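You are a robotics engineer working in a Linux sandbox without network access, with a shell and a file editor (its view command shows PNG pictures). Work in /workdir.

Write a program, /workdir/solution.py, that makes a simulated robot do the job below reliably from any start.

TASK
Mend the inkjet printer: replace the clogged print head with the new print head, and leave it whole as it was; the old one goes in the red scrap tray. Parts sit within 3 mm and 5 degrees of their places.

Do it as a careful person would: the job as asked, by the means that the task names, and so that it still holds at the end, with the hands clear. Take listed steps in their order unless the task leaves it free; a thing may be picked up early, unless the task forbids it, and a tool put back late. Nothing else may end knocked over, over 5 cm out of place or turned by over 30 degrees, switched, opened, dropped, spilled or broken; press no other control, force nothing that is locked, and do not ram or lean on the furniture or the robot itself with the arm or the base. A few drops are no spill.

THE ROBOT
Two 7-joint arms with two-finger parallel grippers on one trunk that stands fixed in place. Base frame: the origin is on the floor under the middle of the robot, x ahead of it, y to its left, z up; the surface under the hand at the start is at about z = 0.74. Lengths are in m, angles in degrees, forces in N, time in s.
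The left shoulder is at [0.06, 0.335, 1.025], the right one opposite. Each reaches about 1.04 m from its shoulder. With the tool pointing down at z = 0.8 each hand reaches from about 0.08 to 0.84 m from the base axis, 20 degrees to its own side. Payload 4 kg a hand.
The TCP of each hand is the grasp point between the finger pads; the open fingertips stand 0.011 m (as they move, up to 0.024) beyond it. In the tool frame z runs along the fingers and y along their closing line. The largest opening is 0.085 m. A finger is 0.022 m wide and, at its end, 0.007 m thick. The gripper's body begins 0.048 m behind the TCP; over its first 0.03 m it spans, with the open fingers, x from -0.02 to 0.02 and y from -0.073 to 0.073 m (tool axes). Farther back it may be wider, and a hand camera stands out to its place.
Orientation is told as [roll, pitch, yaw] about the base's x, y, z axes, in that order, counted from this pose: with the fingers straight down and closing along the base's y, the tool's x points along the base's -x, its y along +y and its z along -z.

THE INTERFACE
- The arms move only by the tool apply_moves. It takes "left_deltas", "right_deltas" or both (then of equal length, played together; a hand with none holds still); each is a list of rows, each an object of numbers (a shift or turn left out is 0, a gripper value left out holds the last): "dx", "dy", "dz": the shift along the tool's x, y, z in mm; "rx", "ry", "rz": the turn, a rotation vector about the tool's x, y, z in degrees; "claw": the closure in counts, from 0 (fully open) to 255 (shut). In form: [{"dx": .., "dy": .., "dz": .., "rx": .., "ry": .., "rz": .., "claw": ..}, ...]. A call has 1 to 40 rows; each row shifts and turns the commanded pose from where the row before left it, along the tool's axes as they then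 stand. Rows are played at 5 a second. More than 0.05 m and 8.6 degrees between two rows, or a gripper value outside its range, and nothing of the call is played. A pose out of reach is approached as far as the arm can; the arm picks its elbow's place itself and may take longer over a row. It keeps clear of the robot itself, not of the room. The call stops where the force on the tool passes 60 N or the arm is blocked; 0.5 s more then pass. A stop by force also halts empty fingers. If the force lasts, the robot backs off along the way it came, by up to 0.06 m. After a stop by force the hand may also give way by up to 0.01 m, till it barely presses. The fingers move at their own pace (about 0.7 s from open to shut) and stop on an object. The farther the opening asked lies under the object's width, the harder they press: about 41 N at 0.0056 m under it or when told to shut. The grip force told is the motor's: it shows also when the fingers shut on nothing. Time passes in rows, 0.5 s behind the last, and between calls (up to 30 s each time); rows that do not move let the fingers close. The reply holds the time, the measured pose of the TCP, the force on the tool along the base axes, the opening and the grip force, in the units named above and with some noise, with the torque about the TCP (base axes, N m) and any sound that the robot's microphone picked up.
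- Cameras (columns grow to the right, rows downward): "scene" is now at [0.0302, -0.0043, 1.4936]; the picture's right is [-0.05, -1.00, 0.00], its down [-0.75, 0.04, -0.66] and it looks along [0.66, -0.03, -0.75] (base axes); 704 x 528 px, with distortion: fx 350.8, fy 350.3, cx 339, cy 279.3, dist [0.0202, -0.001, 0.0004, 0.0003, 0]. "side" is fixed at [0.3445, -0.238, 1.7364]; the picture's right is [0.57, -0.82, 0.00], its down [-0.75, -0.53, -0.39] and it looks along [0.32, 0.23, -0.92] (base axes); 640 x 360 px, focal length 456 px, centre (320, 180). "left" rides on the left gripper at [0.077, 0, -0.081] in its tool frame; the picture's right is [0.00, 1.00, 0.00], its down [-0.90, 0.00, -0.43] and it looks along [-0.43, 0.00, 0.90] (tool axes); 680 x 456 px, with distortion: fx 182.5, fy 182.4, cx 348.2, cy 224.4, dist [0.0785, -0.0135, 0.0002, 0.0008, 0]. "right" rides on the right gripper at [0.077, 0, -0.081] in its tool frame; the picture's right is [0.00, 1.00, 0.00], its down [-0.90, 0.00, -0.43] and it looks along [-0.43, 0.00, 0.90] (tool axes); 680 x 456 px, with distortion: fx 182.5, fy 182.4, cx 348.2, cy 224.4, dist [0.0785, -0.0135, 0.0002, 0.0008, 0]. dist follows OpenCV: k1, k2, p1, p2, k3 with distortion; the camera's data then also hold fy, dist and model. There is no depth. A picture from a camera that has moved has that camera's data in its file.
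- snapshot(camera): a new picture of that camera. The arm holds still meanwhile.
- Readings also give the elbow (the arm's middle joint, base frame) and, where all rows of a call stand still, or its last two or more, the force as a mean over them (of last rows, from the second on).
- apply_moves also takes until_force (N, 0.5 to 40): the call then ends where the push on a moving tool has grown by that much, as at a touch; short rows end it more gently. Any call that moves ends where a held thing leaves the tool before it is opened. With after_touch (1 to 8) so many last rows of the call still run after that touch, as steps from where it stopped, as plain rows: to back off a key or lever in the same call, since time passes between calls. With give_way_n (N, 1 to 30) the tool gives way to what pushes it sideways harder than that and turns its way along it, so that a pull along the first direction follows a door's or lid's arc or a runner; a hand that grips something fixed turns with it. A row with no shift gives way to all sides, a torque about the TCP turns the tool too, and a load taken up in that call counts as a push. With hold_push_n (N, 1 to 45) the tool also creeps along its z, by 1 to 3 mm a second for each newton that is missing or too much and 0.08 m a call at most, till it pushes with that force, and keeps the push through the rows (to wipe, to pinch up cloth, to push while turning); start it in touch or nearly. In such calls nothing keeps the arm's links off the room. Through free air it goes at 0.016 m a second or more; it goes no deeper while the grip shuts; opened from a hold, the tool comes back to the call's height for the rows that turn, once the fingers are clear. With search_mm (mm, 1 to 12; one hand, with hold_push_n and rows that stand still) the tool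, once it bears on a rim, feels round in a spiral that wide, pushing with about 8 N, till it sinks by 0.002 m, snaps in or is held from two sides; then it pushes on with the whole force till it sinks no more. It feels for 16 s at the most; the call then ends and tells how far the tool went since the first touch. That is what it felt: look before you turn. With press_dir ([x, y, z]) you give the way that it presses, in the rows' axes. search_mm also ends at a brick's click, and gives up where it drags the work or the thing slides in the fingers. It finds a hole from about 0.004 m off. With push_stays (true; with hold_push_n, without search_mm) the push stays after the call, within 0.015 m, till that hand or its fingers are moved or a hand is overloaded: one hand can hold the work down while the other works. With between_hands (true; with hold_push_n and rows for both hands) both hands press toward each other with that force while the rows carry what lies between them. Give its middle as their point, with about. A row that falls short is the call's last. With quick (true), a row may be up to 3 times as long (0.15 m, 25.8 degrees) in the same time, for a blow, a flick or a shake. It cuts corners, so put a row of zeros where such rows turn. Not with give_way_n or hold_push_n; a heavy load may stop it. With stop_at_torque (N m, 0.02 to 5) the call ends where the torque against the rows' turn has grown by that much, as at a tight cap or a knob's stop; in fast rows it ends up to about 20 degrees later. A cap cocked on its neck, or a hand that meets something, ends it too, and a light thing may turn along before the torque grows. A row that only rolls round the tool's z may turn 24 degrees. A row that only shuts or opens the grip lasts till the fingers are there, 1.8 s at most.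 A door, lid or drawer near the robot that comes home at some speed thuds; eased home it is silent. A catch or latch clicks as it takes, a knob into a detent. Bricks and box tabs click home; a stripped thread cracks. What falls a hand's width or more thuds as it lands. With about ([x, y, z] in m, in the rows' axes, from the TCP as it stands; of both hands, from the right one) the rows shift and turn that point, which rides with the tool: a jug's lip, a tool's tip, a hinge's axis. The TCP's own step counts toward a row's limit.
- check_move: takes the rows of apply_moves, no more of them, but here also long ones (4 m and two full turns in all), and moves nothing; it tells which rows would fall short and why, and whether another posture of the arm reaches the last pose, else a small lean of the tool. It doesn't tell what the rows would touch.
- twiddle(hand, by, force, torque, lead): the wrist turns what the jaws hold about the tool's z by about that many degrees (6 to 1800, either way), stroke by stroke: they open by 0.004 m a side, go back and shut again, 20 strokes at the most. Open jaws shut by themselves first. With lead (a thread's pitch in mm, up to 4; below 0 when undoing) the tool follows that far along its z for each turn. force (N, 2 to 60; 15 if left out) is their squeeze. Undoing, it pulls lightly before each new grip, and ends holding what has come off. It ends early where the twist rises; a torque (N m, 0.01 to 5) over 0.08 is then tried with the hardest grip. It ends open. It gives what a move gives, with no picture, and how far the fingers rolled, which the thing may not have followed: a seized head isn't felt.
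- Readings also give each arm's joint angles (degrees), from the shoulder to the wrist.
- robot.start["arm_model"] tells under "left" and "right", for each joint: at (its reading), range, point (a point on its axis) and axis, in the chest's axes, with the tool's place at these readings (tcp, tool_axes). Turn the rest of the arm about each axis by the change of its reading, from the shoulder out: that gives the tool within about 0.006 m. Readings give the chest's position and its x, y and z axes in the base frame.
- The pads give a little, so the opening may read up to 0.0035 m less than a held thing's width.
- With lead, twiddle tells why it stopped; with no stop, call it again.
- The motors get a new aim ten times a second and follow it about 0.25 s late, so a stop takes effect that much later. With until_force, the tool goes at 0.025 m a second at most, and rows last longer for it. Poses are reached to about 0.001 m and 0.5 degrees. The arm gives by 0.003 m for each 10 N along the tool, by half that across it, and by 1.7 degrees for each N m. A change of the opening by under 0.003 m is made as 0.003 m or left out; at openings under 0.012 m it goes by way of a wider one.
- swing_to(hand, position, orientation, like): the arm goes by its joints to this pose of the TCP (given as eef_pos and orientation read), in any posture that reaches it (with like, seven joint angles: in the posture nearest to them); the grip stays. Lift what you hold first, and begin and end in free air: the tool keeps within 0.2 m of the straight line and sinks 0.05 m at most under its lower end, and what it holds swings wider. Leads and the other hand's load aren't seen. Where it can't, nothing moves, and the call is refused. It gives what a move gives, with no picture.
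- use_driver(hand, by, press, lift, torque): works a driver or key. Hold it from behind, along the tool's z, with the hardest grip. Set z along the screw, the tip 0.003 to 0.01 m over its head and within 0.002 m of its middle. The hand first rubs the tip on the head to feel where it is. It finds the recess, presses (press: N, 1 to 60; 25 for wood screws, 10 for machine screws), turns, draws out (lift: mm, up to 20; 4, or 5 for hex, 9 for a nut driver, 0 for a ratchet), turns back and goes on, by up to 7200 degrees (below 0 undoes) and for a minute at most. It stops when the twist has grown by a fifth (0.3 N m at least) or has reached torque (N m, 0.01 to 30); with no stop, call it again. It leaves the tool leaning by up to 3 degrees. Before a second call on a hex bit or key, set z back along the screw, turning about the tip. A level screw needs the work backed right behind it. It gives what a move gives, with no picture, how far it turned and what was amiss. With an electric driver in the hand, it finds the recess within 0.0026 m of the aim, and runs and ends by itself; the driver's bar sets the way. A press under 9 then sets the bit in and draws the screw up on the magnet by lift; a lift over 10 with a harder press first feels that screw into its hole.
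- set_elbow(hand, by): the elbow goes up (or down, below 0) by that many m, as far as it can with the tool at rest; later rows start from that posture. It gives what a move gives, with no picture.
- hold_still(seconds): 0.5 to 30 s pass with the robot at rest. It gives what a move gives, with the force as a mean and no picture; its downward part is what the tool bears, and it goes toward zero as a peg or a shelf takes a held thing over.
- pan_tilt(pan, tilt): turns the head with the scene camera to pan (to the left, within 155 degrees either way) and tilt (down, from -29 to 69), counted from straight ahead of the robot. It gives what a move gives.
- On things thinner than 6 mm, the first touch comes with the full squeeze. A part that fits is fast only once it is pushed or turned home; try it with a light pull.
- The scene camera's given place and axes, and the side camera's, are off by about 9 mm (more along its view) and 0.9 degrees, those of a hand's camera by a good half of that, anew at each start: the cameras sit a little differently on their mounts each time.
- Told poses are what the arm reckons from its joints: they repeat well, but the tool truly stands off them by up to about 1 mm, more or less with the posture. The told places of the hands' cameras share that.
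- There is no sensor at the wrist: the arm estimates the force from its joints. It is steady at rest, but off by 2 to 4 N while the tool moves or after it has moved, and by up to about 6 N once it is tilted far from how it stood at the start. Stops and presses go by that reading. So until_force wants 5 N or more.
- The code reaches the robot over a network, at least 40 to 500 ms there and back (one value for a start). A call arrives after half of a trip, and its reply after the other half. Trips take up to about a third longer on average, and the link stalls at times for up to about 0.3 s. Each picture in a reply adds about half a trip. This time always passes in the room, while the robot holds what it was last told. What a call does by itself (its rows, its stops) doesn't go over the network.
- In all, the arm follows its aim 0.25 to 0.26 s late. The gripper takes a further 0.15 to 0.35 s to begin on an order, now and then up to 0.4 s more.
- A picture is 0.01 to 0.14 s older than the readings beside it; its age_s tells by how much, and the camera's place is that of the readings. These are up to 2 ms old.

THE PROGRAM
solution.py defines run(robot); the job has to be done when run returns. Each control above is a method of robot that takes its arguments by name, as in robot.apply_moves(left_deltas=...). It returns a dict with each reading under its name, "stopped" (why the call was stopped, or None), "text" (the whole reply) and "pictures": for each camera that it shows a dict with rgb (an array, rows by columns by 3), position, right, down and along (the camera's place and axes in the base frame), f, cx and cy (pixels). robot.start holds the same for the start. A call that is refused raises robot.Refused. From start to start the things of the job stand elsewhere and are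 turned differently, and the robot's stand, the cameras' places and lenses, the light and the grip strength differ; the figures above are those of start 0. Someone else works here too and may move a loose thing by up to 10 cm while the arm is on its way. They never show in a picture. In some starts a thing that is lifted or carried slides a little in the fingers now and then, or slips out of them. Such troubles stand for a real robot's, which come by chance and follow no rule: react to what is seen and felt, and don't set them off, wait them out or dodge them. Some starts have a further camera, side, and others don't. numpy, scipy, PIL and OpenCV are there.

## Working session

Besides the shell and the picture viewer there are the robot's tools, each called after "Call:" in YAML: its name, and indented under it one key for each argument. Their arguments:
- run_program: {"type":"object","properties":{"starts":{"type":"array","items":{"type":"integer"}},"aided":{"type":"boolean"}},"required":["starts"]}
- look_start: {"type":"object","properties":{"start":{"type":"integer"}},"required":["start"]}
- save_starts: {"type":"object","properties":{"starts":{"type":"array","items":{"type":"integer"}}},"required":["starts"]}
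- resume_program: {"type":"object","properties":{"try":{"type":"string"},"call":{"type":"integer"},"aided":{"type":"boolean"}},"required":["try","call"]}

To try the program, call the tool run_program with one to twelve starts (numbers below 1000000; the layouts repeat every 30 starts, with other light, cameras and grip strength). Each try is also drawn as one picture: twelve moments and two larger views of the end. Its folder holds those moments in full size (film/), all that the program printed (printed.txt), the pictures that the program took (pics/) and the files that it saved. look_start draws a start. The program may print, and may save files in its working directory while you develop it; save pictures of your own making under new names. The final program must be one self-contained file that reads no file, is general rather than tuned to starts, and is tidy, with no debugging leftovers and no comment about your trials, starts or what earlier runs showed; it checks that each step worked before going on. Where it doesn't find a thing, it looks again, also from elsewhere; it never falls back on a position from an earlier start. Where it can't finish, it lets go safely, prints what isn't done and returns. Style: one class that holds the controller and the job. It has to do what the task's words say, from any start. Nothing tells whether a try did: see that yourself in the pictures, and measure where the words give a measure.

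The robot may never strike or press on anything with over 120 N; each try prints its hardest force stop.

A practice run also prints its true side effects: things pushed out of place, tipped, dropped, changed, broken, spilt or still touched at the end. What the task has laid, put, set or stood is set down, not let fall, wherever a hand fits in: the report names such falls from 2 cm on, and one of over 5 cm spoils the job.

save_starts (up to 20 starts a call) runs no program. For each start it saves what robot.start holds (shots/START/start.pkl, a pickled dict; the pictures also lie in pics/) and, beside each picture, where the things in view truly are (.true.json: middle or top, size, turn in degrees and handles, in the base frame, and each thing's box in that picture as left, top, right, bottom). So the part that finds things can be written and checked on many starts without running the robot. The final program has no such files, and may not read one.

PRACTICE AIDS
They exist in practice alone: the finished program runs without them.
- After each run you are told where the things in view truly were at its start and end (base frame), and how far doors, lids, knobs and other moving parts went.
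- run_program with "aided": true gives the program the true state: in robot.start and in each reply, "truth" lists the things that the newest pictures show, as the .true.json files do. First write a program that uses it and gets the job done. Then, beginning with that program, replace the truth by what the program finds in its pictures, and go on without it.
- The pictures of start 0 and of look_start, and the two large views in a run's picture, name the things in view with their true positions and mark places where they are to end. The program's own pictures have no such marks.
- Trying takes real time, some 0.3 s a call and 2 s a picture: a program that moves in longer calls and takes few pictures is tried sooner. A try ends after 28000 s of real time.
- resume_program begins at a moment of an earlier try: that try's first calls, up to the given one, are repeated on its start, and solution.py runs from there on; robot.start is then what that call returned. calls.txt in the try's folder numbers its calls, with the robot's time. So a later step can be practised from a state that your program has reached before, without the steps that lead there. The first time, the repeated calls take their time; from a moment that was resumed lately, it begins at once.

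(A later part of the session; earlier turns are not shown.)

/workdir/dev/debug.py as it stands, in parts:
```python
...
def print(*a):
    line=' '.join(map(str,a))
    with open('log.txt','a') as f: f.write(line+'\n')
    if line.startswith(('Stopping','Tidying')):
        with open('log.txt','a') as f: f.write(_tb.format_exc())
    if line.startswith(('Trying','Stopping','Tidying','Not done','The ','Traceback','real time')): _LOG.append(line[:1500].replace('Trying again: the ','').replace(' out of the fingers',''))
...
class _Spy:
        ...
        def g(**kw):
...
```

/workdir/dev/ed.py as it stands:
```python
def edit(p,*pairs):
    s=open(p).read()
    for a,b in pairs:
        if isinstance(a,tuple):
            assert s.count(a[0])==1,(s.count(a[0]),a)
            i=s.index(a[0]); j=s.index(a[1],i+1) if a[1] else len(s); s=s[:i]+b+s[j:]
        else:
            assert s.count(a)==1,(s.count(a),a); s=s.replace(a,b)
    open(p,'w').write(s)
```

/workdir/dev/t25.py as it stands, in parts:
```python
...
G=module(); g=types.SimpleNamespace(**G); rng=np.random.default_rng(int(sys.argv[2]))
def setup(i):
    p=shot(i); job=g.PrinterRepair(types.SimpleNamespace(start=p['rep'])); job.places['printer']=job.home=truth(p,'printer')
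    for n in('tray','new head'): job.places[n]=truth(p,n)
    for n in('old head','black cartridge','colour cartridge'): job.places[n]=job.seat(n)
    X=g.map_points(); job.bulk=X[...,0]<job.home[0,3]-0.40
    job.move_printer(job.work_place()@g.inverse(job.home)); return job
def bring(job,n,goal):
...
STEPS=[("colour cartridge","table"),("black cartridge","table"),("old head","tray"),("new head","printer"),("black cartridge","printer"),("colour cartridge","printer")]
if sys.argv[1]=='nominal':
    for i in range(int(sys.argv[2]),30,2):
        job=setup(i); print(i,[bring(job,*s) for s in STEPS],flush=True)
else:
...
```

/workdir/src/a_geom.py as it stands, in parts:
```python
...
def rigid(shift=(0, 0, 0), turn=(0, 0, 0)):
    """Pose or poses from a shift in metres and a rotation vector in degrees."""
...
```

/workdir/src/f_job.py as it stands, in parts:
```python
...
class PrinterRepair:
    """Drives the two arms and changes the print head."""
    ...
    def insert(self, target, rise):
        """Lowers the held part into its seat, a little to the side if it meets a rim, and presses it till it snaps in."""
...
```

```bash
cd /workdir; python3 - <<'E'
import sys; sys.path.insert(0,'dev')
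from ed import edit
edit('dev/t25.py',(("def setup(i)","    for n in('old head'"),'''def setup(i):
    job=g.PrinterRepair(types.SimpleNamespace(start={})); H=np.array([(.616,.666)[i%2],-.24+.05*(i//2%5),.74]); job.places['printer']=job.home=g.rigid(H)
    job.places['tray']=g.rigid(H+(-.046,.295,0)); job.places['new head']=g.rigid(H+(rng.uniform(.08,.14),rng.uniform(.24,.36),.0245),(0,0,rng.uniform(0,360)))
'''),("range(int(sys.argv[2]),30,2)","range(int(sys.argv[2]),40,2)"),("print(i,[bring(job,*s) for s in STEPS],flush=True)","print(i,job.places['new head'][:2,3].round(2),[bring(job,*s) for s in STEPS],flush=True)"))
E
export OMP_NUM_THREADS=1; for k in 0 1; do timeout 550 python3 dev/t25.py nominal $k > /tmp/o$k & done; wait; cat /tmp/o0 /tmp/o1 | cut -d']' -f2- | sort | uniq -c; (timeout 560 python3 dev/t25.py bay 1 400 > /tmp/o0 & timeout 560 python3 dev/t25.py table 2 400 > /tmp/o1 & wait) ; for f in /tmp/o0 /tmp/o1; do wc -l $f; grep -c rake $f; grep 'LOOP\|IMPASSE' $f | head -20; done
```

```text
     20  [['rta0'], ['rta0'], ['rta0', 'ltr0'], ['lta0', 'rpr0'], ['rpr0'], ['rpr0']]
     19  [['rta0'], ['rta0'], ['rtr0'], ['lta0', 'rpr0'], ['rpr0'], ['rpr0']]
      1  [['rta0'], ['rta0'], ['rtr0'], ['rta0', 'rpr0'], ['rpr0'], ['rpr0']]
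256 /tmp/o0
21
28 colour cartridge printer [-0.033 -0.068] top [ 1.  -0.2  0. ] 13 ['rta90', 'lta90', 'rta90', 'rta90', 'rta90', 'rta90', 'rta90', 'rta90', 'rta90', 'rta90', 'rta90', 'rta90', 'LOOP']
9 black cartridge table [-0.02  -0.094] top [ 0.2 -1.   0. ] 13 ['rta90', 'lta90', 'lta90', 'lta90', 'lta90', 'lta90', 'lta90', 'lta90', 'lta90', 'lta90', 'lta90', 'lta90', 'LOOP']
26 colour cartridge printer [-0.046 -0.087] top [-0.1  1.   0. ] 13 ['rta90', 'rta90', 'rta90', 'rta90', 'rta90', 'rta90', 'rta90', 'rta90', 'rta90', 'rta90', 'rta90', 'rta90', 'LOOP']
19 black cartridge printer [ 0.004 -0.118] top [1.  0.1 0. ] 13 ['rake', 'rta90', 'lta90', 'lta90', 'lta90', 'lta90', 'lta90', 'lta90', 'lta90', 'lta90', 'lta90', 'lta90', 'LOOP']
19 black cartridge printer [-0.019  0.072] top [-0. -1.  0.] 13 ['rta90', 'lta90', 'lta90', 'lta90', 'lta90', 'lta90', 'lta90', 'lta90', 'lta90', 'lta90', 'lta90', 'lta90', 'LOOP']
17 colour cartridge printer [-0.031 -0.113] top [0.8 0.6 0. ] 13 ['rta90', 'rta90', 'rta90', 'rta90', 'rta90', 'rta90', 'rta90', 'rta90', 'rta90', 'rta90', 'rta90', 'rta90', 'LOOP']
4 colour cartridge table [ 0.012 -0.085] top [-0. -1.  0.] 13 ['rta90', 'rta90', 'rta90', 'rta90', 'rta90', 'rta90', 'rta90', 'rta90', 'rta90', 'rta90', 'rta90', 'rta90', 'LOOP']
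4 colour cartridge table [-0.006 -0.098] top [-0.5 -0.8  0. ] 13 ['rta90', 'rta90', 'rta90', 'rta90', 'rta90', 'rta90', 'rta90', 'rta90', 'rta90', 'rta90', 'rta90', 'rta90', 'LOOP']
4 colour cartridge table [-0.031  0.078] top [-0.5  0.9  0. ] 13 ['rta90', 'rta90', 'rta90', 'rta90', 'rta90', 'rta90', 'rta90', 'rta90', 'rta90', 'rta90', 'rta90', 'rta90', 'LOOP']
4 black cartridge table [-0.042  0.109] top [ 0.5 -0.9  0. ] 13 ['rake', 'lta90', 'lta90', 'rta90', 'rta90', 'rta90', 'rta90', 'rta90', 'rta90', 'rta90', 'rta90', 'rta90', 'LOOP']
21 colour cartridge table [-0.009  0.107] top [ 0.6 -0.8  0. ] 13 ['rta90', 'rta90', 'rta90', 'rta90', 'rta90', 'rta90', 'rta90', 'rta90', 'rta90', 'rta90', 'rta90', 'rta90', 'LOOP']
21 colour cartridge table [-0.014  0.093] top [-0. -1.  0.] 13 ['rta90', 'rta90', 'rta90', 'rta90', 'rta90', 'rta90', 'rta90', 'rta90', 'rta90', 'rta90', 'rta90', 'rta90', 'LOOP']
10 black cartridge printer [-0.004 -0.118] top [-1.   0.2  0. ] 13 ['rake', 'rta90', 'rta90', 'rta90', 'rta90', 'rta90', 'rta90', 'rta90', 'rta90', 'rta90', 'rta90', 'rta90', 'LOOP']
10 black cartridge printer [ 0.013 -0.102] top [-1.  0.  0.] 13 ['rake', 'rta90', 'rta90', 'rta90', 'rta90', 'rta90', 'rta90', 'rta90', 'rta90', 'rta90', 'rta90', 'rta90', 'LOOP']
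11 black cartridge printer [-0.045  0.073] top [-0.1 -1.   0. ] 13 ['lta90', 'rta90', 'rta90', 'rta90', 'rta90', 'rta90', 'rta90', 'rta90', 'rta90', 'rta90', 'rta90', 'rta90', 'LOOP']
19 colour cartridge printer [-0.003 -0.071] top [0.8 0.6 0. ] 13 ['rta90', 'rta90', 'rta90', 'rta90', 'rta90', 'rta90', 'rta90', 'rta90', 'rta90', 'rta90', 'rta90', 'rta90', 'LOOP']
19 black cartridge table [0.004 0.087] top [ 1.  -0.1  0. ] 13 ['lta90', 'lta90', 'lta90', 'lta90', 'lta90', 'lta90', 'lta90', 'lta90', 'lta90', 'lta90', 'lta90', 'lta90', 'LOOP']
6 colour cartridge table [-0.039 -0.073] top [ 1. -0.  0.] 13 ['rake', 'rta90', 'rta90', 'rta90', 'rta90', 'rta90', 'rta90', 'rta90', 'rta90', 'rta90', 'rta90', 'rta90', 'LOOP']
16 colour cartridge table [-0.025  0.099] top [ 1. -0.  0.] 13 ['rta90', 'rta90', 'rta90', 'rta90', 'rta90', 'rta90', 'rta90', 'rta90', 'rta90', 'rta90', 'rta90', 'rta90', 'LOOP']
4 black cartridge table [ 0.003 -0.11 ] top [1. 0. 0.] 13 ['rake', 'rta90', 'lta90', 'rta90', 'rta90', 'rta90', 'rta90', 'rta90', 'rta90', 'rta90', 'rta90', 'rta90', 'LOOP']
240 /tmp/o1
4
25 black cartridge table [0.19 0.21] top [ 0.  0. -1.] 13 ['lta90', 'rta90', 'rta90', 'rta90', 'rta90', 'rta90', 'rta90', 'rta90', 'rta90', 'rta90', 'rta90', 'rta90', 'LOOP']
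26 black cartridge printer [-0.25   0.226] top [-0.6  0.8  0. ] 13 ['lta90', 'rta90', 'lta90', 'lta90', 'lta90', 'lta90', 'lta90', 'lta90', 'lta90', 'lta90', 'lta90', 'lta90', 'LOOP']
12 colour cartridge printer [0.153 0.388] top [ 0. -1.  0.] 13 ['lta90', 'rta90', 'rta90', 'rta90', 'rta90', 'rta90', 'rta90', 'rta90', 'rta90', 'rta90', 'rta90', 'rta90', 'LOOP']
4 black cartridge printer [0.236 0.206] top [-0. -1.  0.] 13 ['rake', 'rake', 'lta90', 'lta90', 'lta90', 'lta90', 'lta90', 'lta90', 'lta90', 'lta90', 'lta90', 'lta90', 'LOOP']
2 black cartridge table [0.225 0.251] top [-0.1 -1.   0. ] 13 ['lta90', 'rta90', 'rta90', 'rta90', 'rta90', 'rta90', 'rta90', 'rta90', 'rta90', 'rta90', 'rta90', 'rta90', 'LOOP']
2 black cartridge table [-0.17   0.321] top [1.  0.1 0. ] 13 ['rta90', 'rta90', 'rta90', 'rta90', 'rta90', 'rta90', 'rta90', 'rta90', 'rta90', 'rta90', 'rta90', 'rta90', 'LOOP']
19 black cartridge table [-0.132  0.394] top [ 0.9 -0.4  0. ] 13 ['lta90', 'lta90', 'lta90', 'lta90', 'lta90', 'lta90', 'lta90', 'lta90', 'lta90', 'lta90', 'lta90', 'lta90', 'LOOP']
0 colour cartridge printer [-0.199  0.125] top [-1.   0.2  0. ] 13 ['rta90', 'rta90', 'rta90', 'rta90', 'rta90', 'rta90', 'rta90', 'rta90', 'rta90', 'rta90', 'rta90', 'rta90', 'LOOP']
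0 black cartridge printer [-0.02  -0.228] top [1.  0.1 0. ] 13 ['rta90', 'rta90', 'rta90', 'rta90', 'rta90', 'rta90', 'rta90', 'rta90', 'rta90', 'rta90', 'rta90', 'rta90', 'LOOP']
26 colour cartridge table [-0.2  -0.06] top [-0.7 -0.7  0. ] 13 ['rta90', 'rta90', 'rta90', 'rta90', 'rta90', 'rta90', 'rta90', 'rta90', 'rta90', 'rta90', 'rta90', 'rta90', 'LOOP']
14 colour cartridge table [-0.241 -0.285] top [-1.  0.  0.] 13 ['rta90', 'rta90', 'rta90', 'rta90', 'rta90', 'rta90', 'rta90', 'rta90', 'rta90', 'rta90', 'rta90', 'rta90', 'LOOP']
14 colour cartridge table [-0.157  0.127] top [0.6 0.8 0. ] 13 ['rta90', 'rta90', 'rta90', 'rta90', 'rta90', 'rta90', 'rta90', 'rta90', 'rta90', 'rta90', 'rta90', 'rta90', 'LOOP']
17 black cartridge table [0.133 0.232] top [-0.9 -0.4  0. ] 13 ['lta90', 'rta90', 'rta90', 'rta90', 'rta90', 'rta90', 'rta90', 'rta90', 'rta90', 'rta90', 'rta90', 'rta90', 'LOOP']
17 black cartridge table [0.186 0.199] top [ 1. -0.  0.] 13 ['lta90', 'rta90', 'rta90', 'rta90', 'rta90', 'rta90', 'rta90', 'rta90', 'rta90', 'rta90', 'rta90', 'rta90', 'LOOP']
17 black cartridge table [-0.234 -0.032] top [-0.4 -0.9  0. ] 13 ['lta90', 'rta90', 'rta90', 'rta90', 'rta90', 'rta90', 'rta90', 'rta90', 'rta90', 'rta90', 'rta90', 'rta90', 'LOOP']
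15 black cartridge table [-0.245 -0.246] top [-0.9 -0.4  0. ] 13 ['rta90', 'rta90', 'rta90', 'rta90', 'rta90', 'rta90', 'rta90', 'rta90', 'rta90', 'rta90', 'rta90', 'rta90', 'LOOP']
10 colour cartridge printer [-0.158  0.295] top [1.  0.1 0. ] 13 ['rta90', 'rta90', 'rta90', 'rta90', 'rta90', 'rta90', 'rta90', 'rta90', 'rta90', 'rta90', 'rta90', 'rta90', 'LOOP']
9 black cartridge printer [-0.202 -0.02 ] top [ 0.7 -0.7  0. ] 13 ['rta90', 'lta90', 'lta90', 'lta90', 'lta90', 'lta90', 'lta90', 'lta90', 'lta90', 'lta90', 'lta90', 'lta90', 'LOOP']
11 colour cartridge table [-0.238  0.156] top [ 1.  -0.1  0. ] 13 ['rta90', 'rta90', 'rta90', 'rta90', 'rta90', 'rta90', 'rta90', 'rta90', 'rta90', 'rta90', 'rta90', 'rta90', 'LOOP']
20 black cartridge printer [-0.228  0.045] top [1. 0. 0.] 13 ['rta90', 'rta90', 'rta90', 'rta90', 'rta90', 'rta90', 'rta90', 'rta90', 'rta90', 'rta90', 'rta90', 'rta90', 'LOOP']
```

```bash
cd /workdir; ls; wc -l src/*.py; cat src/a_geom.py src/e_plan.py
```

```text
dev
pics
runs
shots
solution.py
src
src_014
src_015
start0
  201 src/a_geom.py
   62 src/b_models.py
  119 src/c_views.py
  230 src/d_search.py
  134 src/e_plan.py
  690 src/f_job.py
 1436 total
import contextlib
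import functools
import itertools
from types import SimpleNamespace

import cv2
import numpy as np
from scipy.spatial import ConvexHull
from scipy.spatial.transform import Rotation

MM = 1e-3
UP, LEVEL = np.array([0.0, 0.0, 1.0]), np.array([1.0, 1.0, 0.0])
TABLE_Z = 0.74
AIR = -1
TABLE, DARK, GREY, WHITE, BLUE, CYAN, MAGENTA, YELLOW, RED, STAIN, ORANGE, SLATE, NOTE = range(13)
PAINTS = np.array([  # red, green, blue, spread of the log brightness, spread of the hue
    (0.71, 0.95, 1.19, 0.35, 0.04), (0.26, 0.28, 0.30, 0.45, 0.07), (0.60, 0.67, 0.72, 0.28, 0.06),
    (1.15, 1.22, 1.22, 0.38, 0.05), (0.31, 0.56, 0.92, 0.35, 0.12), (0.41, 0.94, 1.21, 0.30, 0.12),
    (0.99, 0.50, 0.77, 0.35, 0.18), (1.19, 1.11, 0.41, 0.35, 0.15), (0.82, 0.30, 0.29, 0.40, 0.20),
    (0.50, 0.31, 0.45, 0.35, 0.13), (0.80, 0.57, 0.25, 0.40, 0.17), (0.51, 0.55, 0.59, 0.25, 0.05),
    (1.31, 1.36, 1.04, 0.25, 0.09)], np.float32)
COLOURS = PAINTS[:, :3]


# ---------------------------------------------------------------- poses (4 x 4 matrices)

def rigid(shift=(0, 0, 0), turn=(0, 0, 0)):
    """Pose or poses from a shift in metres and a rotation vector in degrees."""
    shift, turn = np.broadcast_arrays(np.asarray(shift, float), np.asarray(turn, float))
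    pose = np.tile(np.eye(4), shift.shape[:-1] + (1, 1))
    matrices = Rotation.from_rotvec(np.radians(turn).reshape(-1, 3)).as_matrix()
    pose[..., :3, :3] = matrices.reshape(shift.shape[:-1] + (3, 3))
    pose[..., :3, 3] = shift
    return pose


def inverse(pose):
    return np.linalg.inv(pose)


def place(pose, points):
    """Points of a pose's frame in the frame that the pose is given in."""
    return points @ np.swapaxes(pose[..., :3, :3], -1, -2) + pose[..., None, :3, 3]


def shifted(pose, shift):
    return rigid(shift) @ pose


def turn_of(pose):
    return Rotation.from_matrix(pose[..., :3, :3]).as_rotvec(degrees=True)


def yaw_of(pose):
    return np.degrees(np.arctan2(pose[..., 1, 0] - pose[..., 0, 1], pose[..., 0, 0] + pose[..., 1, 1]))


def tilt_of(pose):
    return np.degrees(np.arccos(np.clip(pose[..., 2, 2], -1, 1)))


def yawed(angles):
    return rigid(turn=np.multiply.outer(angles, UP))


def gap(first, second):
    """Distance and angle between two poses."""
    step = inverse(first) @ second
    return np.linalg.norm(step[:3, 3]), np.linalg.norm(turn_of(step))


def unit(vectors):
    return vectors / np.maximum(np.linalg.norm(vectors, axis=-1, keepdims=True), 1e-9)


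def grid(*axes):
    return np.stack(np.meshgrid(*axes, indexing="ij"), -1).reshape(-1, len(axes))


def spread(low, high, pitch):
    """Middles of equal cells, each about one pitch long."""
    count = max(1, round((high - low) / pitch))
    return low + (np.arange(count) + 0.5) * (high - low) / count


# ---------------------------------------------------------------- shapes (painted boxes)

def blocks(rows, marks=(), dots=()):
    """A shape from rows (x0, x1, y0, y1, z0, z1, paint) and dots (x, y, z, radius, paint), in mm.

    Marks are flat rows that lie on a face; dots lie on a face that looks up."""
    def corners(table):
        return np.sort(np.reshape([row[:6] for row in table], (-1, 3, 2)), -1).swapaxes(1, 2) * MM
    return SimpleNamespace(
        boxes=corners(rows), paints=[row[6] for row in rows],
        marks=corners(marks), mark_paints=[row[6] for row in marks],
        dots=[(np.array(dot[:3]) * MM, dot[3] * MM, dot[4]) for dot in dots])


def within(box, points, margin=0.0):
    return ((points >= box[0] - margin) & (points <= box[1] + margin)).all(-1)


def paint_at(shape, points):
    paint = np.full(points.shape[:-1], AIR)
    for box, colour in zip(shape.boxes, shape.paints):
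        paint[within(box, points)] = colour
    solid = paint != AIR
    for box, colour in zip(shape.marks, shape.mark_paints):
        paint[solid & within(box, points, (box[0] == box[1]) * 0.4 * MM)] = colour
    for middle, radius, colour in shape.dots:
        near = np.linalg.norm(points - middle, axis=-1) < radius
        paint[solid & near & (abs(points[..., 2] - middle[2]) < 0.4 * MM)] = colour
    return paint


def add_skin(shape, pitch):
    """Gives the shape sample points on its outer faces, with normals and paints."""
    points, normals = [], []
    for box, axis, side in itertools.product(shape.boxes, range(3), range(2)):
        face = grid(*[[box[side, k]] if k == axis else spread(*box[:, k], pitch) for k in range(3)])
        points.append(face)
        normals.append(np.tile(np.eye(3)[axis] * (2 * side - 1), (len(face), 1)))
    points, normals = np.vstack(points), np.vstack(normals)
    keep = np.flatnonzero(paint_at(shape, points + 0.2 * MM * normals) == AIR)
    keep = np.random.default_rng(0).permutation(keep)
    shape.skin, shape.normals = points[keep], normals[keep]
    shape.skin_paints = paint_at(shape, shape.skin - 0.2 * MM * shape.normals)


def add_outline(shape, pitch, rounded):
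    """Gives the shape sample points on its edges and paint borders, with the faces that meet there."""
    rows = []
    for box, axis in itertools.product([*shape.boxes, *shape.marks], range(3)):
        if box[0, axis] < box[1, axis]:
            line = grid(*[spread(*box[:, k], pitch) if k == axis else np.unique(box[:, k]) for k in range(3)])
            rows += [(point, np.eye(3)[axis - 1], np.eye(3)[axis - 2]) for point in line]
    for middle, radius, _ in shape.dots:
        for angle in spread(0, 2 * np.pi, min(pitch / radius, 0.7)):
            outward = np.array([np.cos(angle), np.sin(angle), 0])
            rows.append((middle + radius * outward, outward, UP))
    points, first, second = map(np.array, zip(*rows))
    around = np.stack([first + second, second - first, -first - second, first - second], 1)
    paint = paint_at(shape, points[:, None] + 0.2 * MM * around)
    solid = paint != AIR
    flat = (solid.sum(1) == 2) & (np.where(solid, paint, 99).min(1) != paint.max(1))
    corner = solid.sum(1) == 1
    outward = -(around * solid[..., None]).sum(1)
    faces = np.stack([unit(axis * (outward * axis).sum(1, keepdims=True)) for axis in (first, second)], 1)
    faces[flat] = unit(outward[flat])[:, None]
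    keep = np.flatnonzero(flat | corner)
    keep = keep[np.unique(points[keep].round(5), axis=0, return_index=True)[1]]
    keep = np.random.default_rng(0).permutation(keep)
    shape.outline, shape.faces = points[keep], faces[keep]
    shape.tangents = np.cross(first, second)[keep]
    shape.roundness = rounded * (corner & (paint.max(1) == shape.paints[0]))[keep]


def resting_turns(corners):
    """The turns that lay a shape on each large face of its hull, the upright one first."""
    hull = ConvexHull(corners)
    sides = corners[hull.simplices[:, 1:]] - corners[hull.simplices[:, :1]]
    normals, face = np.unique(hull.equations[:, :3].round(4) + 0, axis=0, return_inverse=True)
    areas = np.bincount(face.ravel(), np.linalg.norm(np.cross(sides[:, 0], sides[:, 1]), axis=1) / 2)
    normals = np.array(sorted(normals[areas > 700 * MM ** 2], key=lambda normal: normal[2]))
    return rigid(turn=unit(np.cross(normals + (1e-6, 0, 0), -UP)) * np.degrees(np.arccos(-normals[:, 2:])))


def underside(shape, poses):
    """The height of a shape's lowest corner, counted from its frame's origin."""
    return (poses[..., 2, :3] @ shape.corners.T).min(-1)


def with_yaws(turns, step=15):
    return (yawed(np.arange(0, 360, step))[:, None] @ turns).reshape(-1, 4, 4)


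def model(rows, marks=(), dots=(), pitch=2.5, rounded=0.0):
    shape = blocks(rows, marks, dots)
    add_skin(shape, 2 * pitch * MM)
    add_outline(shape, pitch * MM, rounded * MM)
    shape.corners = np.vstack([grid(*box.T) for box in shape.boxes])
    shape.rests = resting_turns(shape.corners)
    return shape


def cast(things, origin, rays, table=True):
    """Follows rays to the first of the (shape, pose) pairs or the table: their lengths and paints."""
    reach = (TABLE_Z - origin[2]) / np.minimum(rays[:, 2], -1e-6) if table else np.full(len(rays), np.inf)
    paint = np.full(len(rays), TABLE)
    for shape, pose in things:
        start, ways = (origin - pose[:3, 3]) @ pose[:3, :3], rays @ pose[:3, :3] + 1e-12
        before, slopes = reach.copy(), 1 / ways.T
        for box in shape.boxes:
            low, high = (box[0] - start)[:, None] * slopes, (box[1] - start)[:, None] * slopes
            enter, leave = np.minimum(low, high).max(0), np.maximum(low, high).min(0)
            reach = np.where((enter > 0) & (enter < leave) & (enter < reach), enter, reach)
        hit = reach < before
        found = paint_at(shape, start + ways[hit] * (reach[hit, None] + 0.02 * MM))
        paint[hit] = np.where(found == AIR, shape.paints[0], found)
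    return reach, paint


# ---------------------------------------------------------------- arms, grasps and routes

DOWN = np.diag([-1.0, 1.0, -1.0, 1.0])
SHOULDERS = {"left": np.array([0.06, 0.335, 1.025]), "right": np.array([0.06, -0.335, 1.025])}
WIDEST = 0.085
STANDOFF = rigid((0, 0, -0.06))
TIPS = rigid((0, 0, -0.024))  # from the shut fingers' tips to the grasp point
ROW_KEYS = ("dx", "dy", "dz", "rx", "ry", "rz")


def tool_pose(point, yaw, lean=(0, 0, 0)):
    """The tool at a point: fingers down and turned by yaw, then leant by a level rotation vector."""
    return rigid(point, lean) @ yawed(yaw) @ DOWN


def azimuth_of(vectors):
    return np.degrees(np.arctan2(vectors[..., 1], vectors[..., 0]))


def posture(hand, poses):
    """The wrist's place, counted from the shoulder, and its roll, counted from the middle of its range."""
    arm = poses[..., :3, 3] - 0.31 * poses[..., :3, 2] - SHOULDERS[hand]
    return arm, (yaw_of(poses @ DOWN) - azimuth_of(arm)) % 360 - 180


def effort(hand, poses):
    """How awkward tool poses are for an arm that must also withdraw from them; infinite when out of reach."""
    arm, roll = posture(hand, poses)
    reach = np.maximum(np.linalg.norm(arm + 0.06 * UP, axis=-1), np.linalg.norm(arm - 0.06 * poses[..., :3, 2], axis=-1))
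    lean, inward = tilt_of(poses @ DOWN), -(unit(arm * LEVEL) * poses[..., :3, 2]).sum(-1)
    cost = lean / 25 + (lean / 50) ** 4 + (roll / 125) ** 4 + 50 * np.maximum(reach - 0.68, 0) + 4 * np.maximum(inward, 0)
    roomy = (np.linalg.norm(arm, axis=-1) > 0.3) & (arm[..., 0] > 0.17)
    return np.where(roomy & (reach < 0.71) & (lean < 63) & (abs(roll) < 140) & (inward < 0.4), cost, np.inf)


def between(hand, start, end, pitch):
    """Even steps from one tool pose to another, the way round that keeps the wrist within its range."""
    ends = np.array([start, end])
    arms, rolls = posture(hand, ends)
    yaws = azimuth_of(arms) + rolls + 180
    states = np.column_stack([ends[:, :3, 3], turn_of(ends @ DOWN @ yawed(-yaws)), yaws])
    change = states[1] - states[0]
    count = int(max(np.linalg.norm(change[:3]) / pitch, (np.linalg.norm(change[3:6]) + abs(change[6])) / 8) + 0.999) or 1
    path = states[0] + np.arange(1, count + 1)[:, None] / count * change
    return tool_pose(path[:, :3], path[:, 6], path[:, 3:6])


def steps_through(hand, waypoints, pitch):
    return np.concatenate([waypoints[:1]] + [between(hand, *pair, pitch) for pair in zip(waypoints, waypoints[1:])])


def rows_along(poses):
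    steps = inverse(poses[:-1]) @ poses[1:]
    return [dict(zip(ROW_KEYS, row)) for row in np.column_stack([steps[:, :3, 3] / MM, turn_of(steps)]).tolist()]


def widened(heights, margin):
    return cv2.dilate(heights, disc(margin / CELL))


def detour(hand, start, end, heights):
    """The pose by which the way between two poses is short and leads over little but bare table."""
    path, heights = between(hand, start, end, 0.01), widened(heights, 0.05) - TABLE_Z
    vias = shifted(path[len(path) // 2], grid(*[np.arange(-0.2, 0.21, 0.02)] * 2, [0]))
    cost = 0.01 * np.minimum(effort(hand, vias), 1000)
    for stop in (start[:3, 3], end[:3, 3]):
        legs = vias[:, :3, 3] - stop
        cost += np.linalg.norm(legs, axis=1) * (1 + 30 * map_at(heights, stop + spread(0, 1, 0.05)[:, None, None] * legs)).mean(0)
    return vias[cost.argmin()]


def route(hand, waypoints, points, heights, pitch):
    """Steps that keep the tool's points above the heights: straight up, through the waypoints, straight down."""
    path = steps_through(hand, waypoints, pitch)
    levels = np.pad(path[:, 2, 3] + np.maximum(rise_needed(heights, path, points), 0), 1, mode="edge")
    path[:, 2, 3] = np.max([levels[:-2], levels[1:-1], levels[2:]], 0)
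    return np.concatenate([steps_through(hand, [waypoints[0], *path], 1.5 * pitch), between(hand, path[-1], waypoints[-1], 0.012)])


def viewpoints(hand, middle, points, heights):
    """Up to three tool poses above the heights from which the hand's camera sees a point from different sides."""
    outward, found = middle - SHOULDERS[hand], []
    leans = np.multiply.outer(np.arange(0, 51, 10), unit(np.cross(outward, UP)))
    for roll in (-105, 0, 105):
        poses = tool_pose(middle, azimuth_of(outward) + 180 + roll, leans) @ rigid((0, 0, -0.1))
        poses[:, 2, 3] += np.maximum(rise_needed(heights, poses, points), 0)
        costs = effort(hand, poses) + 20 * poses[:, 2, 3]
        if costs.min() < np.inf:
            found.append(poses[costs.argmin()])
    return found


@functools.cache
def gripper_points(millimetres):
    """Points all over the gripper at this opening, closer together on the fingers."""
    points = []
    for box in gripper_shape(millimetres * MM).boxes:
        pitch = 0.005 if box[1, 2] > -0.04 else 0.012
        lattice = grid(*[np.linspace(low, high, int((high - low) / pitch) + 2) for low, high in box.T])
        points.append(lattice[~within(box, lattice, -1e-6)])
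    return np.vstack(points)


@functools.cache
def grasps_of(name):
    """The ways to take a part by two opposite faces; those straight down on its top are fit to seat it."""
    shape, grasps, axes = SHAPES[name], [], np.eye(3)
    depths = (0.017 if "head" in name else 0.013, 0.009)
    for box, axis, angle, flip, depth in itertools.product(shape.boxes, range(3), range(0, 360, 15), (1, -1), depths):
        half, closing = (box[1] - box[0]) / 2, flip * axes[axis]
        approach = np.cos(np.radians(angle)) * axes[axis - 1] + np.sin(np.radians(angle)) * axes[axis - 2]
        extent, width = approach ** 2 @ half, 2 * half[axis]
        pose = rigid(box.mean(0) - approach * (max(extent - depth, 3 * MM - extent) + tip_length(width)))
        pose[:3, :3] = np.column_stack([np.cross(closing, approach), closing, approach])
        points = np.vstack([gripper_points(round(width / MM) + gape) for gape in (2, 20)])
        points = place(pose, points[points[:, 2] > -0.06])
        if not any(within(other, points).any() for other in shape.boxes):
            seating = (axis, angle, depth) == (0, 180, depths[0]) and (box == shape.boxes[-1]).all()
            grasps.append(SimpleNamespace(pose=pose, width=width, seating=seating, cost=0.5 * (not seating) + (depth < 0.01)))
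    return grasps


def clear_of(heights, poses, width, gape):
    """Which tool poses leave room for the open fingers, for their way in and for their closing."""
    opened, closed = gripper_points(round((width + gape) / MM)), gripper_points(round(width / MM))
    return rise_needed(heights, poses, np.vstack([opened, closed[closed[:, 2] > 0], place(STANDOFF, opened[::3])])) < -1.5 * MM


def fit_to_seat(name, grip):
    """Whether a part with this pose in the tool's frame can be pressed into its seat."""
    gaps = [gap(inverse(grip), grasp.pose) for grasp in grasps_of(name) if grasp.seating]
    return any(distance < 0.01 and angle < 10 for distance, angle in gaps)
```

```bash
cd /workdir; sed -n 1,330p src/f_job.py
```

```text
# ---------------------------------------------------------------- the job

PARKED = {hand: tool_pose((0.32, 0.52 * side, 1.02), 180 + 35 * side) for hand, side in (("left", 1), ("right", -1))}
PARKED_JOINTS = [-35, 5, 0, 105, 0, 70, 0]
STAGING = {"colour cartridge": (-0.18, -0.15, 0), "black cartridge": (-0.18, -0.06, 0),  # in the printer's frame
           "old head": (-0.18, 0.1, 0), "new head": (-0.18, 0.1, 0)}
BRACE = tool_pose((-0.091, 0.06, 0.084), 35, (-31, -22, 0)) @ TIPS  # fingertips on the front ledge
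STRONG_REACH = 0.53  # from the shoulder to where an arm can still pull a part off
STILL = [{"dx": 0.0}] * 2
FLAT, TIPPED = (8, 8, 1, 0.3, 0.3, 8), (8, 8, 8, 10, 10, 10)  # slacks of a thing at rest
RAW_MOUNT, TRUED_MOUNT = (4, 4, 10, 0.7, 0.7, 0.7), (1, 1, 2, 0.2, 0.2, 0.2)  # slacks of a hand's camera
SLIDE = (4, 0.5, 3, 0.15, 4, 0.3)  # slack of a part between the fingers
SLIDES = rigid(*np.split(grid(np.arange(-12, 13, 2) * MM, [0], np.arange(-6, 17, 2) * MM, [0], np.arange(-24, 25, 4), [0]), 2, 1))
NUDGES = np.array([(0, 0, 0), (0, 1.5, 0), (0, -1.5, 0), (1.5, 0, 0), (-1.5, 0, 0), (0, 3, 0), (0, -3, 0)]) * MM


class Setback(Exception):
    """A step did not work out, and is worth another go."""


class Impasse(Exception):
    """The job cannot be finished."""


class PrinterRepair:
    """Drives the two arms and changes the print head."""

    def __init__(self, robot):
        self.robot, self.readings, self.sounds = robot, robot.start, ""
        self.mounts = dict.fromkeys(("scene", "left", "right"), np.eye(4))
        self.places = {}  # the poses of the things that are at rest
        self.clutter, self.bulk = relief([]), np.zeros(MAP_SHAPE, bool)
        self.home = self.held = self.lost = self.vouched = None
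        self.latched, self.shunned = set(), []

    # ------------------------------------------------------------ readings and moves

    def tool(self, hand):
        pose = rigid(self.readings[f"{hand}_eef_pos"])
        pose[:3, :3] = Rotation.from_euler("xyz", self.readings[f"{hand}_orientation"], degrees=True).as_matrix()
        return pose @ DOWN

    def width(self, hand):
        return self.readings[f"{hand}_gripper_width"]

    def force(self, hand):
        return np.array(self.readings[f"{hand}_force"])

    def holds(self, hand):
        return self.held is not None and self.held.hand == hand

    def play(self, hand, rows, **options):
        """Plays rows, watching the part in the fingers; tells whether the arm was stopped."""
        for first in range(0, len(rows), 40):
            self.readings = self.robot.apply_moves(**{f"{hand}_deltas": rows[first:first + 40]}, **options)
            self.sounds += str(self.readings.get("heard", ""))
            stopped = self.readings["stopped"] or ""
            if self.held and (self.width(self.held.hand) < 0.003 or "left the tool" in stopped):
                held, self.held = self.held, None
                self.lost = held.name, (self.tool(held.hand) @ held.grip)[:3, 3]
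                raise Setback(f"the {held.name} slipped out of the fingers")
            if stopped:
                return True
        return False

    def set_opening(self, hand, width):
        self.play(hand, [{"claw": round(255 * max(1 - width / WIDEST, 0))}])

    def shift(self, hand, step):
        """Shifts the arm's aim along the base's axes, whether or not the tool can follow."""
        tool = self.tool(hand)
        return self.play(hand, rows_along(steps_through(hand, [tool, shifted(tool, step)], 0.01)) + STILL)

    def follow(self, hand, path):
        """Goes through free air along a path of poses."""
        stopped = self.play(hand, rows_along(np.concatenate([[self.tool(hand)], path])) + STILL)
        if stopped or gap(self.tool(hand), path[-1])[0] > 0.02:
            self.shunned.append((hand, path[-1]))
            raise Setback(f"the {hand} arm did not get where it was going")

    def glide(self, hand, target, pitch=0.012):
        self.follow(hand, between(hand, self.tool(hand), target, pitch))

    def settle(self, hand, target):
        """Glides to a pose as exactly as the arm's friction allows."""
        for _ in range(4):
            if np.less(gap(self.tool(hand), target), (0.8 * MM, 0.5)).all():
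                return
            self.glide(hand, target)

    def feel(self, hand, target, force=6):
        """Goes slowly toward a pose until the tool meets something; tells how far short it stays."""
        short = np.inf
        while True:
            before = short
            stopped = self.play(hand, rows_along(steps_through(hand, [self.tool(hand), target], 0.003)), until_force=force)
            short = gap(self.tool(hand), target)[0]
            if not stopped or before - short < 2 * MM:
                return short

    def bear_down(self, hand, rows, force, **options):
        self.play(hand, rows, hold_push_n=force, press_dir=(-UP @ self.tool(hand)[:3, :3]).tolist(), **options)

    def bulk_of(self, hand):
        """Points of the gripper and of what it holds, in the tool's frame."""
        points = gripper_points(round(self.width(hand) / MM))[::2]
        if self.holds(hand):
            shape = SHAPES[self.held.name]
            return np.vstack([points, place(self.held.grip, np.vstack([shape.corners, shape.skin]))])
        return points

    def ceiling(self, hand):
        """The heights that a hand keeps above: a part is carried low, an empty hand gives things a wide berth."""
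        if not self.holds(hand):
            return widened(self.heights(), 0.03) + 0.03
        heights = widened(self.heights(), 0.015)
        return heights + np.where(heights > TABLE_Z + MM, 0.022, 0.013)

    def travel(self, hand, target):
        waypoints, pitch = [self.tool(hand), target], 0.015 if self.holds(hand) else 0.03
        if self.holds(hand) and gap(*waypoints)[0] > 0.1:
            waypoints.insert(1, detour(hand, *waypoints, self.heights()))
        path = route(hand, waypoints, self.bulk_of(hand), self.ceiling(hand), pitch)
        samples = path[np.linspace(0, len(path) - 1, min(len(path), 40)).astype(int)]
        if "fall short" in self.robot.check_move(**{f"{hand}_deltas": rows_along(samples)})["text"]:
            self.shunned.append((hand, target))
            raise Setback(f"the {hand} arm cannot reach there")
        self.follow(hand, path[1:])

    def swing_home(self, hand):
        position, yaw = PARKED[hand][:3, 3].tolist(), float(yaw_of(PARKED[hand] @ DOWN))
        self.readings = self.robot.swing_to(hand=hand, position=position, orientation=[0, 0, yaw], like=PARKED_JOINTS)

    def park(self, *hands):
        for hand in hands:
            if gap(self.tool(hand), PARKED[hand])[0] > 0.03:
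                try:
                    self.travel(hand, PARKED[hand])
                except Setback:
                    self.shift(hand, max(PARKED[hand][2, 3] - self.tool(hand)[2, 3], 0) * UP)
                    if self.tool(hand)[2, 3] < TABLE_Z + 0.2:
                        raise
                    self.swing_home(hand)

    def make_way_for(self, hand):
        self.park("left" if hand == "right" else "right")

    def let_go(self, hand, opening):
        """Opens the fingers and draws them back along their length."""
        self.held = None
        self.set_opening(hand, opening)
        self.glide(hand, self.tool(hand) @ STANDOFF)

    # ------------------------------------------------------------ what is where

    def things(self, *without):
        return [(SHAPES[name], pose) for name, pose in self.places.items() if name not in without]

    def heights(self, *without):
        return np.maximum(self.clutter, relief(self.things(*without)))

    def seat(self, name):
        return self.places["printer"] @ SEATS[name]

    def seated(self):
        return [name for name in SEATS if name in self.places and np.less(gap(self.places[name], self.seat(name)), (0.004, 6)).all()]

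    def move_printer(self, motion):
        for name in ["printer", *self.seated()]:
            self.places[name] = motion @ self.places[name]

    def lies_flat(self, name):
        return (SHAPES[name].rests[:, 2, :3] @ self.places[name][2, :3]).max() > np.cos(np.radians(2))

    def has_arrived(self, name, goal):
        pose = self.places[name]
        on_table = pose[2, 3] + underside(SHAPES[name], pose) < TABLE_Z + 0.01
        if goal == "tray":
            return on_table and abs(place(inverse(self.places["tray"]) @ pose, SHAPES[name].corners)[:, :2]).max() < 0.064
        return name in self.latched if goal == "printer" else on_table and tilt_of(pose) < 3

    # ------------------------------------------------------------ looking

    def look(self, camera):
        picture = self.robot.snapshot(camera=camera)["pictures"][camera]
        blockers = [(gripper_shape(self.width(hand)), self.tool(hand)) for hand in SHOULDERS]
        return make_view(picture, self.mounts[camera], blockers)

    def load(self):
        return [(SHAPES[self.held.name], self.tool(self.held.hand) @ self.held.grip)] if self.held else []

    def look_around(self, middle, hand=None):
        """Views of a point from several sides, by the hand that gets there best."""
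        hand = hand or (self.held.hand if self.held else min(SHOULDERS, key=lambda h: np.linalg.norm(middle - SHOULDERS[h])))
        self.make_way_for(hand)
        if not self.held:
            self.set_opening(hand, WIDEST)
        views = []
        for pose in viewpoints(hand, middle, self.bulk_of(hand), self.ceiling(hand)):
            try:
                self.travel(hand, pose)
            except Setback:
                if self.readings["stopped"]:
                    raise
                continue
            views.append(self.look(hand))
            views[-1].blockers += self.load()
        return views

    def search(self, name, views, middle, radius, pitch, turns, slack):
        """The best sighting of a thing in weighed views, within so far of a point."""
        places = middle[:2] + grid(*[np.arange(-radius, radius, pitch)] * 2)
        others = self.things(name)
        places = places[np.argsort(map_at(self.bulk, places), kind="stable")[:max((~map_at(self.bulk, places)).sum(), 9)]]
        return recognise(views, SHAPES[name], turns, places, relief(others), others, slack)

    def weighed(self, views, *without):
        for view in views:
            weigh(view, self.things(*without), self.bulk)
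        return views

    def align(self, camera, views, slack, mount_slack=(0,) * 6):
        """Fits the printer with what sits in it, and the camera on its mount; tells whether the edges agree."""
        names, pivot = ["printer", *self.seated()], self.places["printer"] @ rigid(0.1 * UP)
        group, state = [(SHAPES[name], self.places[name]) for name in names], np.zeros(12)
        if any(mount_slack):
            state = rough_state(self.weighed(views, *names), group, slack, pivot, mount_slack)
        motion, mount, share = fit(views, group, self.things(*names) + self.load(), slack, pivot, mount_slack, state, (6, 5, 4, 3, 2, 2))
        if share > 0.55:
            self.move_printer(motion)
            self.mounts[camera] = self.mounts[camera] @ mount
            for view in views:
                view.pose = view.pose @ mount
        return share > 0.55

    def spot_printer(self):
        """The printer's pose as the head camera has it."""
        shape, places = SHAPES["printer"], grid(np.arange(0.3, 1, 0.015), np.arange(-0.6, 0.6, 0.015))
        self.park("left", "right")
        for pan in (0, 25, -25):
            self.readings = self.robot.pan_tilt(pan=pan, tilt=50)
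            views = self.weighed([self.look("scene")], *self.places)
            poses = resting_poses(views, shape, yawed(np.arange(-20, 21, 5)), places, relief([]))
            sighting = best_sighting(views, shape, shortlist(views, shape, poses, 3), [], FLAT)
            if sighting.sure:
                return rigid((*sighting.pose[:2, 3], TABLE_Z), yaw_of(sighting.pose) * UP)
        raise Impasse("the printer is not to be seen")

    def measure_printer(self, mount_slack):
        """Looks at the printer closely with the right hand, to tell its place and that of the hand's camera."""
        for height in (0.1, 0.14, 0.18):
            views = self.look_around(self.places["printer"][:3, 3] + height * UP, "right")
            if views and self.align("right", views, (20, 20, 0.5, 0.03, 0.03, 3), mount_slack):
                return
            self.move_printer(self.spot_printer() @ inverse(self.places["printer"]))
        raise Impasse("the printer cannot be made out")

    def survey(self):
        """Finds the tray and the new head, and charts what else is on the table."""
        self.park("left", "right")
        view, printer = self.look("scene"), self.places["printer"][:3, 3]
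        self.align("scene", [view], (0,) * 6, (8, 8, 15, 0.9, 0.9, 0.9))
        for name in ("tray", "new head"):
            sighting = self.search(name, self.weighed([view], name), printer, 0.55, 0.008, with_yaws(np.eye(4)), FLAT)
            self.places[name] = sighting.pose
            self.clutter, self.bulk = chart_clutter(view, self.things())

    def true_left_camera(self):
        views = self.look_around(place(self.places["printer"], np.array([(-0.05, 0.1, 0.08)]))[0], "left")
        if not views or not self.align("left", views, (0.7, 0.7, 0.5, 0.03, 0.03, 0.1), RAW_MOUNT):
            print("The left camera could not be checked against the printer.")

    def confirm(self, name, views):
        """Checks in close views that a thing is where it is believed to be, and trues its pose."""
        shape, pose, others = SHAPES[name], self.places[name], self.things(name) + self.load()
        if name == "printer" or name in self.seated():
            if not self.align("right", views, (1.5, 1.5, 0.3, 0.03, 0.03, 0.4)):
                self.measure_printer(TRUED_MOUNT)
                raise Setback("the printer has shifted")
            return
        for view in views:
            weigh(view, others, self.bulk)
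        steps = grid(*[np.arange(-12, 13, 3) * MM] * 2, [0], [0], [0], np.arange(-15, 16, 5))
        poses = shifted(rigid(steps[:, :3], steps[:, 3:]) @ shifted(pose, -pose[:3, 3]), pose[:3, 3])
        slack = FLAT if self.lies_flat(name) else (2, 2, 1, 2, 2, 2)
        sighting = best_sighting(views, shape, [pose, *shortlist(views, shape, poses, 2)], others, slack)
        if slack == FLAT and name != "tray":
            twin = best_way_round(views, shape, sighting, shape.rests, others, FLAT)
            if twin.sure and twin is not sighting:
                self.places[name] = twin.pose
                views = views + self.weighed(self.look_around(twin.pose[:3, 3]), name)
                twin = refine(views, shape, twin.pose, others, FLAT)
                self.places[name] = best_way_round(views, shape, twin, shape.rests, others, FLAT).pose
                raise Setback(f"the {name} lies another way round")
        if sighting.sure:
            self.places[name] = sighting.pose
        elif self.vouched != name:
            self.lost = name, pose[:3, 3]
            raise Setback(f"the {name} is not where it was")

    def inspect(self, name, middle):
        """Sightings of a thing, lying in any way, in fresh views of a place."""
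        views, shape = self.weighed(self.look_around(middle)), SHAPES[name]
        if not views:
            return []
        if name == "tray":
            return [self.search(name, views, middle, 0.14, 0.006, with_yaws(np.eye(4)), FLAT)]
        tipped = self.search(name, views, middle, 0.14, 0.006, ALL_TURNS, TIPPED)
        tipped.merit -= 0.06
        return [self.search(name, views, middle, 0.14, 0.006, with_yaws(shape.rests), FLAT), tipped,
                refine(views, shape, self.seat(name), self.things(), (1, 1, 1.5, 1, 1, 1))]

    def hideouts(self, name, last):
        """Where to look for a lost thing: where it last was, where the head camera suggests, then all round."""
        yield last
        if not self.held:
            self.park("left", "right")
        views = self.weighed([self.look("scene")])
        yield self.search(name, views, last, 0.5, 0.008, with_yaws(SHAPES[name].rests, 30), FLAT).pose[:3, 3]
        printer = self.places["printer"]
        places = place(printer, grid([-0.22, -0.03, 0.16], [-0.3, -0.1, 0.1, 0.3, 0.5], [0.05]))
        yield from sorted(places, key=lambda middle: np.linalg.norm(middle - last))

    def hunt(self):
        """Looks for the lost thing; what might be it is looked at again from nearer by."""
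        name, last = self.lost
        before = self.places.get(name)
        for middle in self.hideouts(name, np.append(last[:2], map_at(self.heights(name), last) + 0.02)):
```

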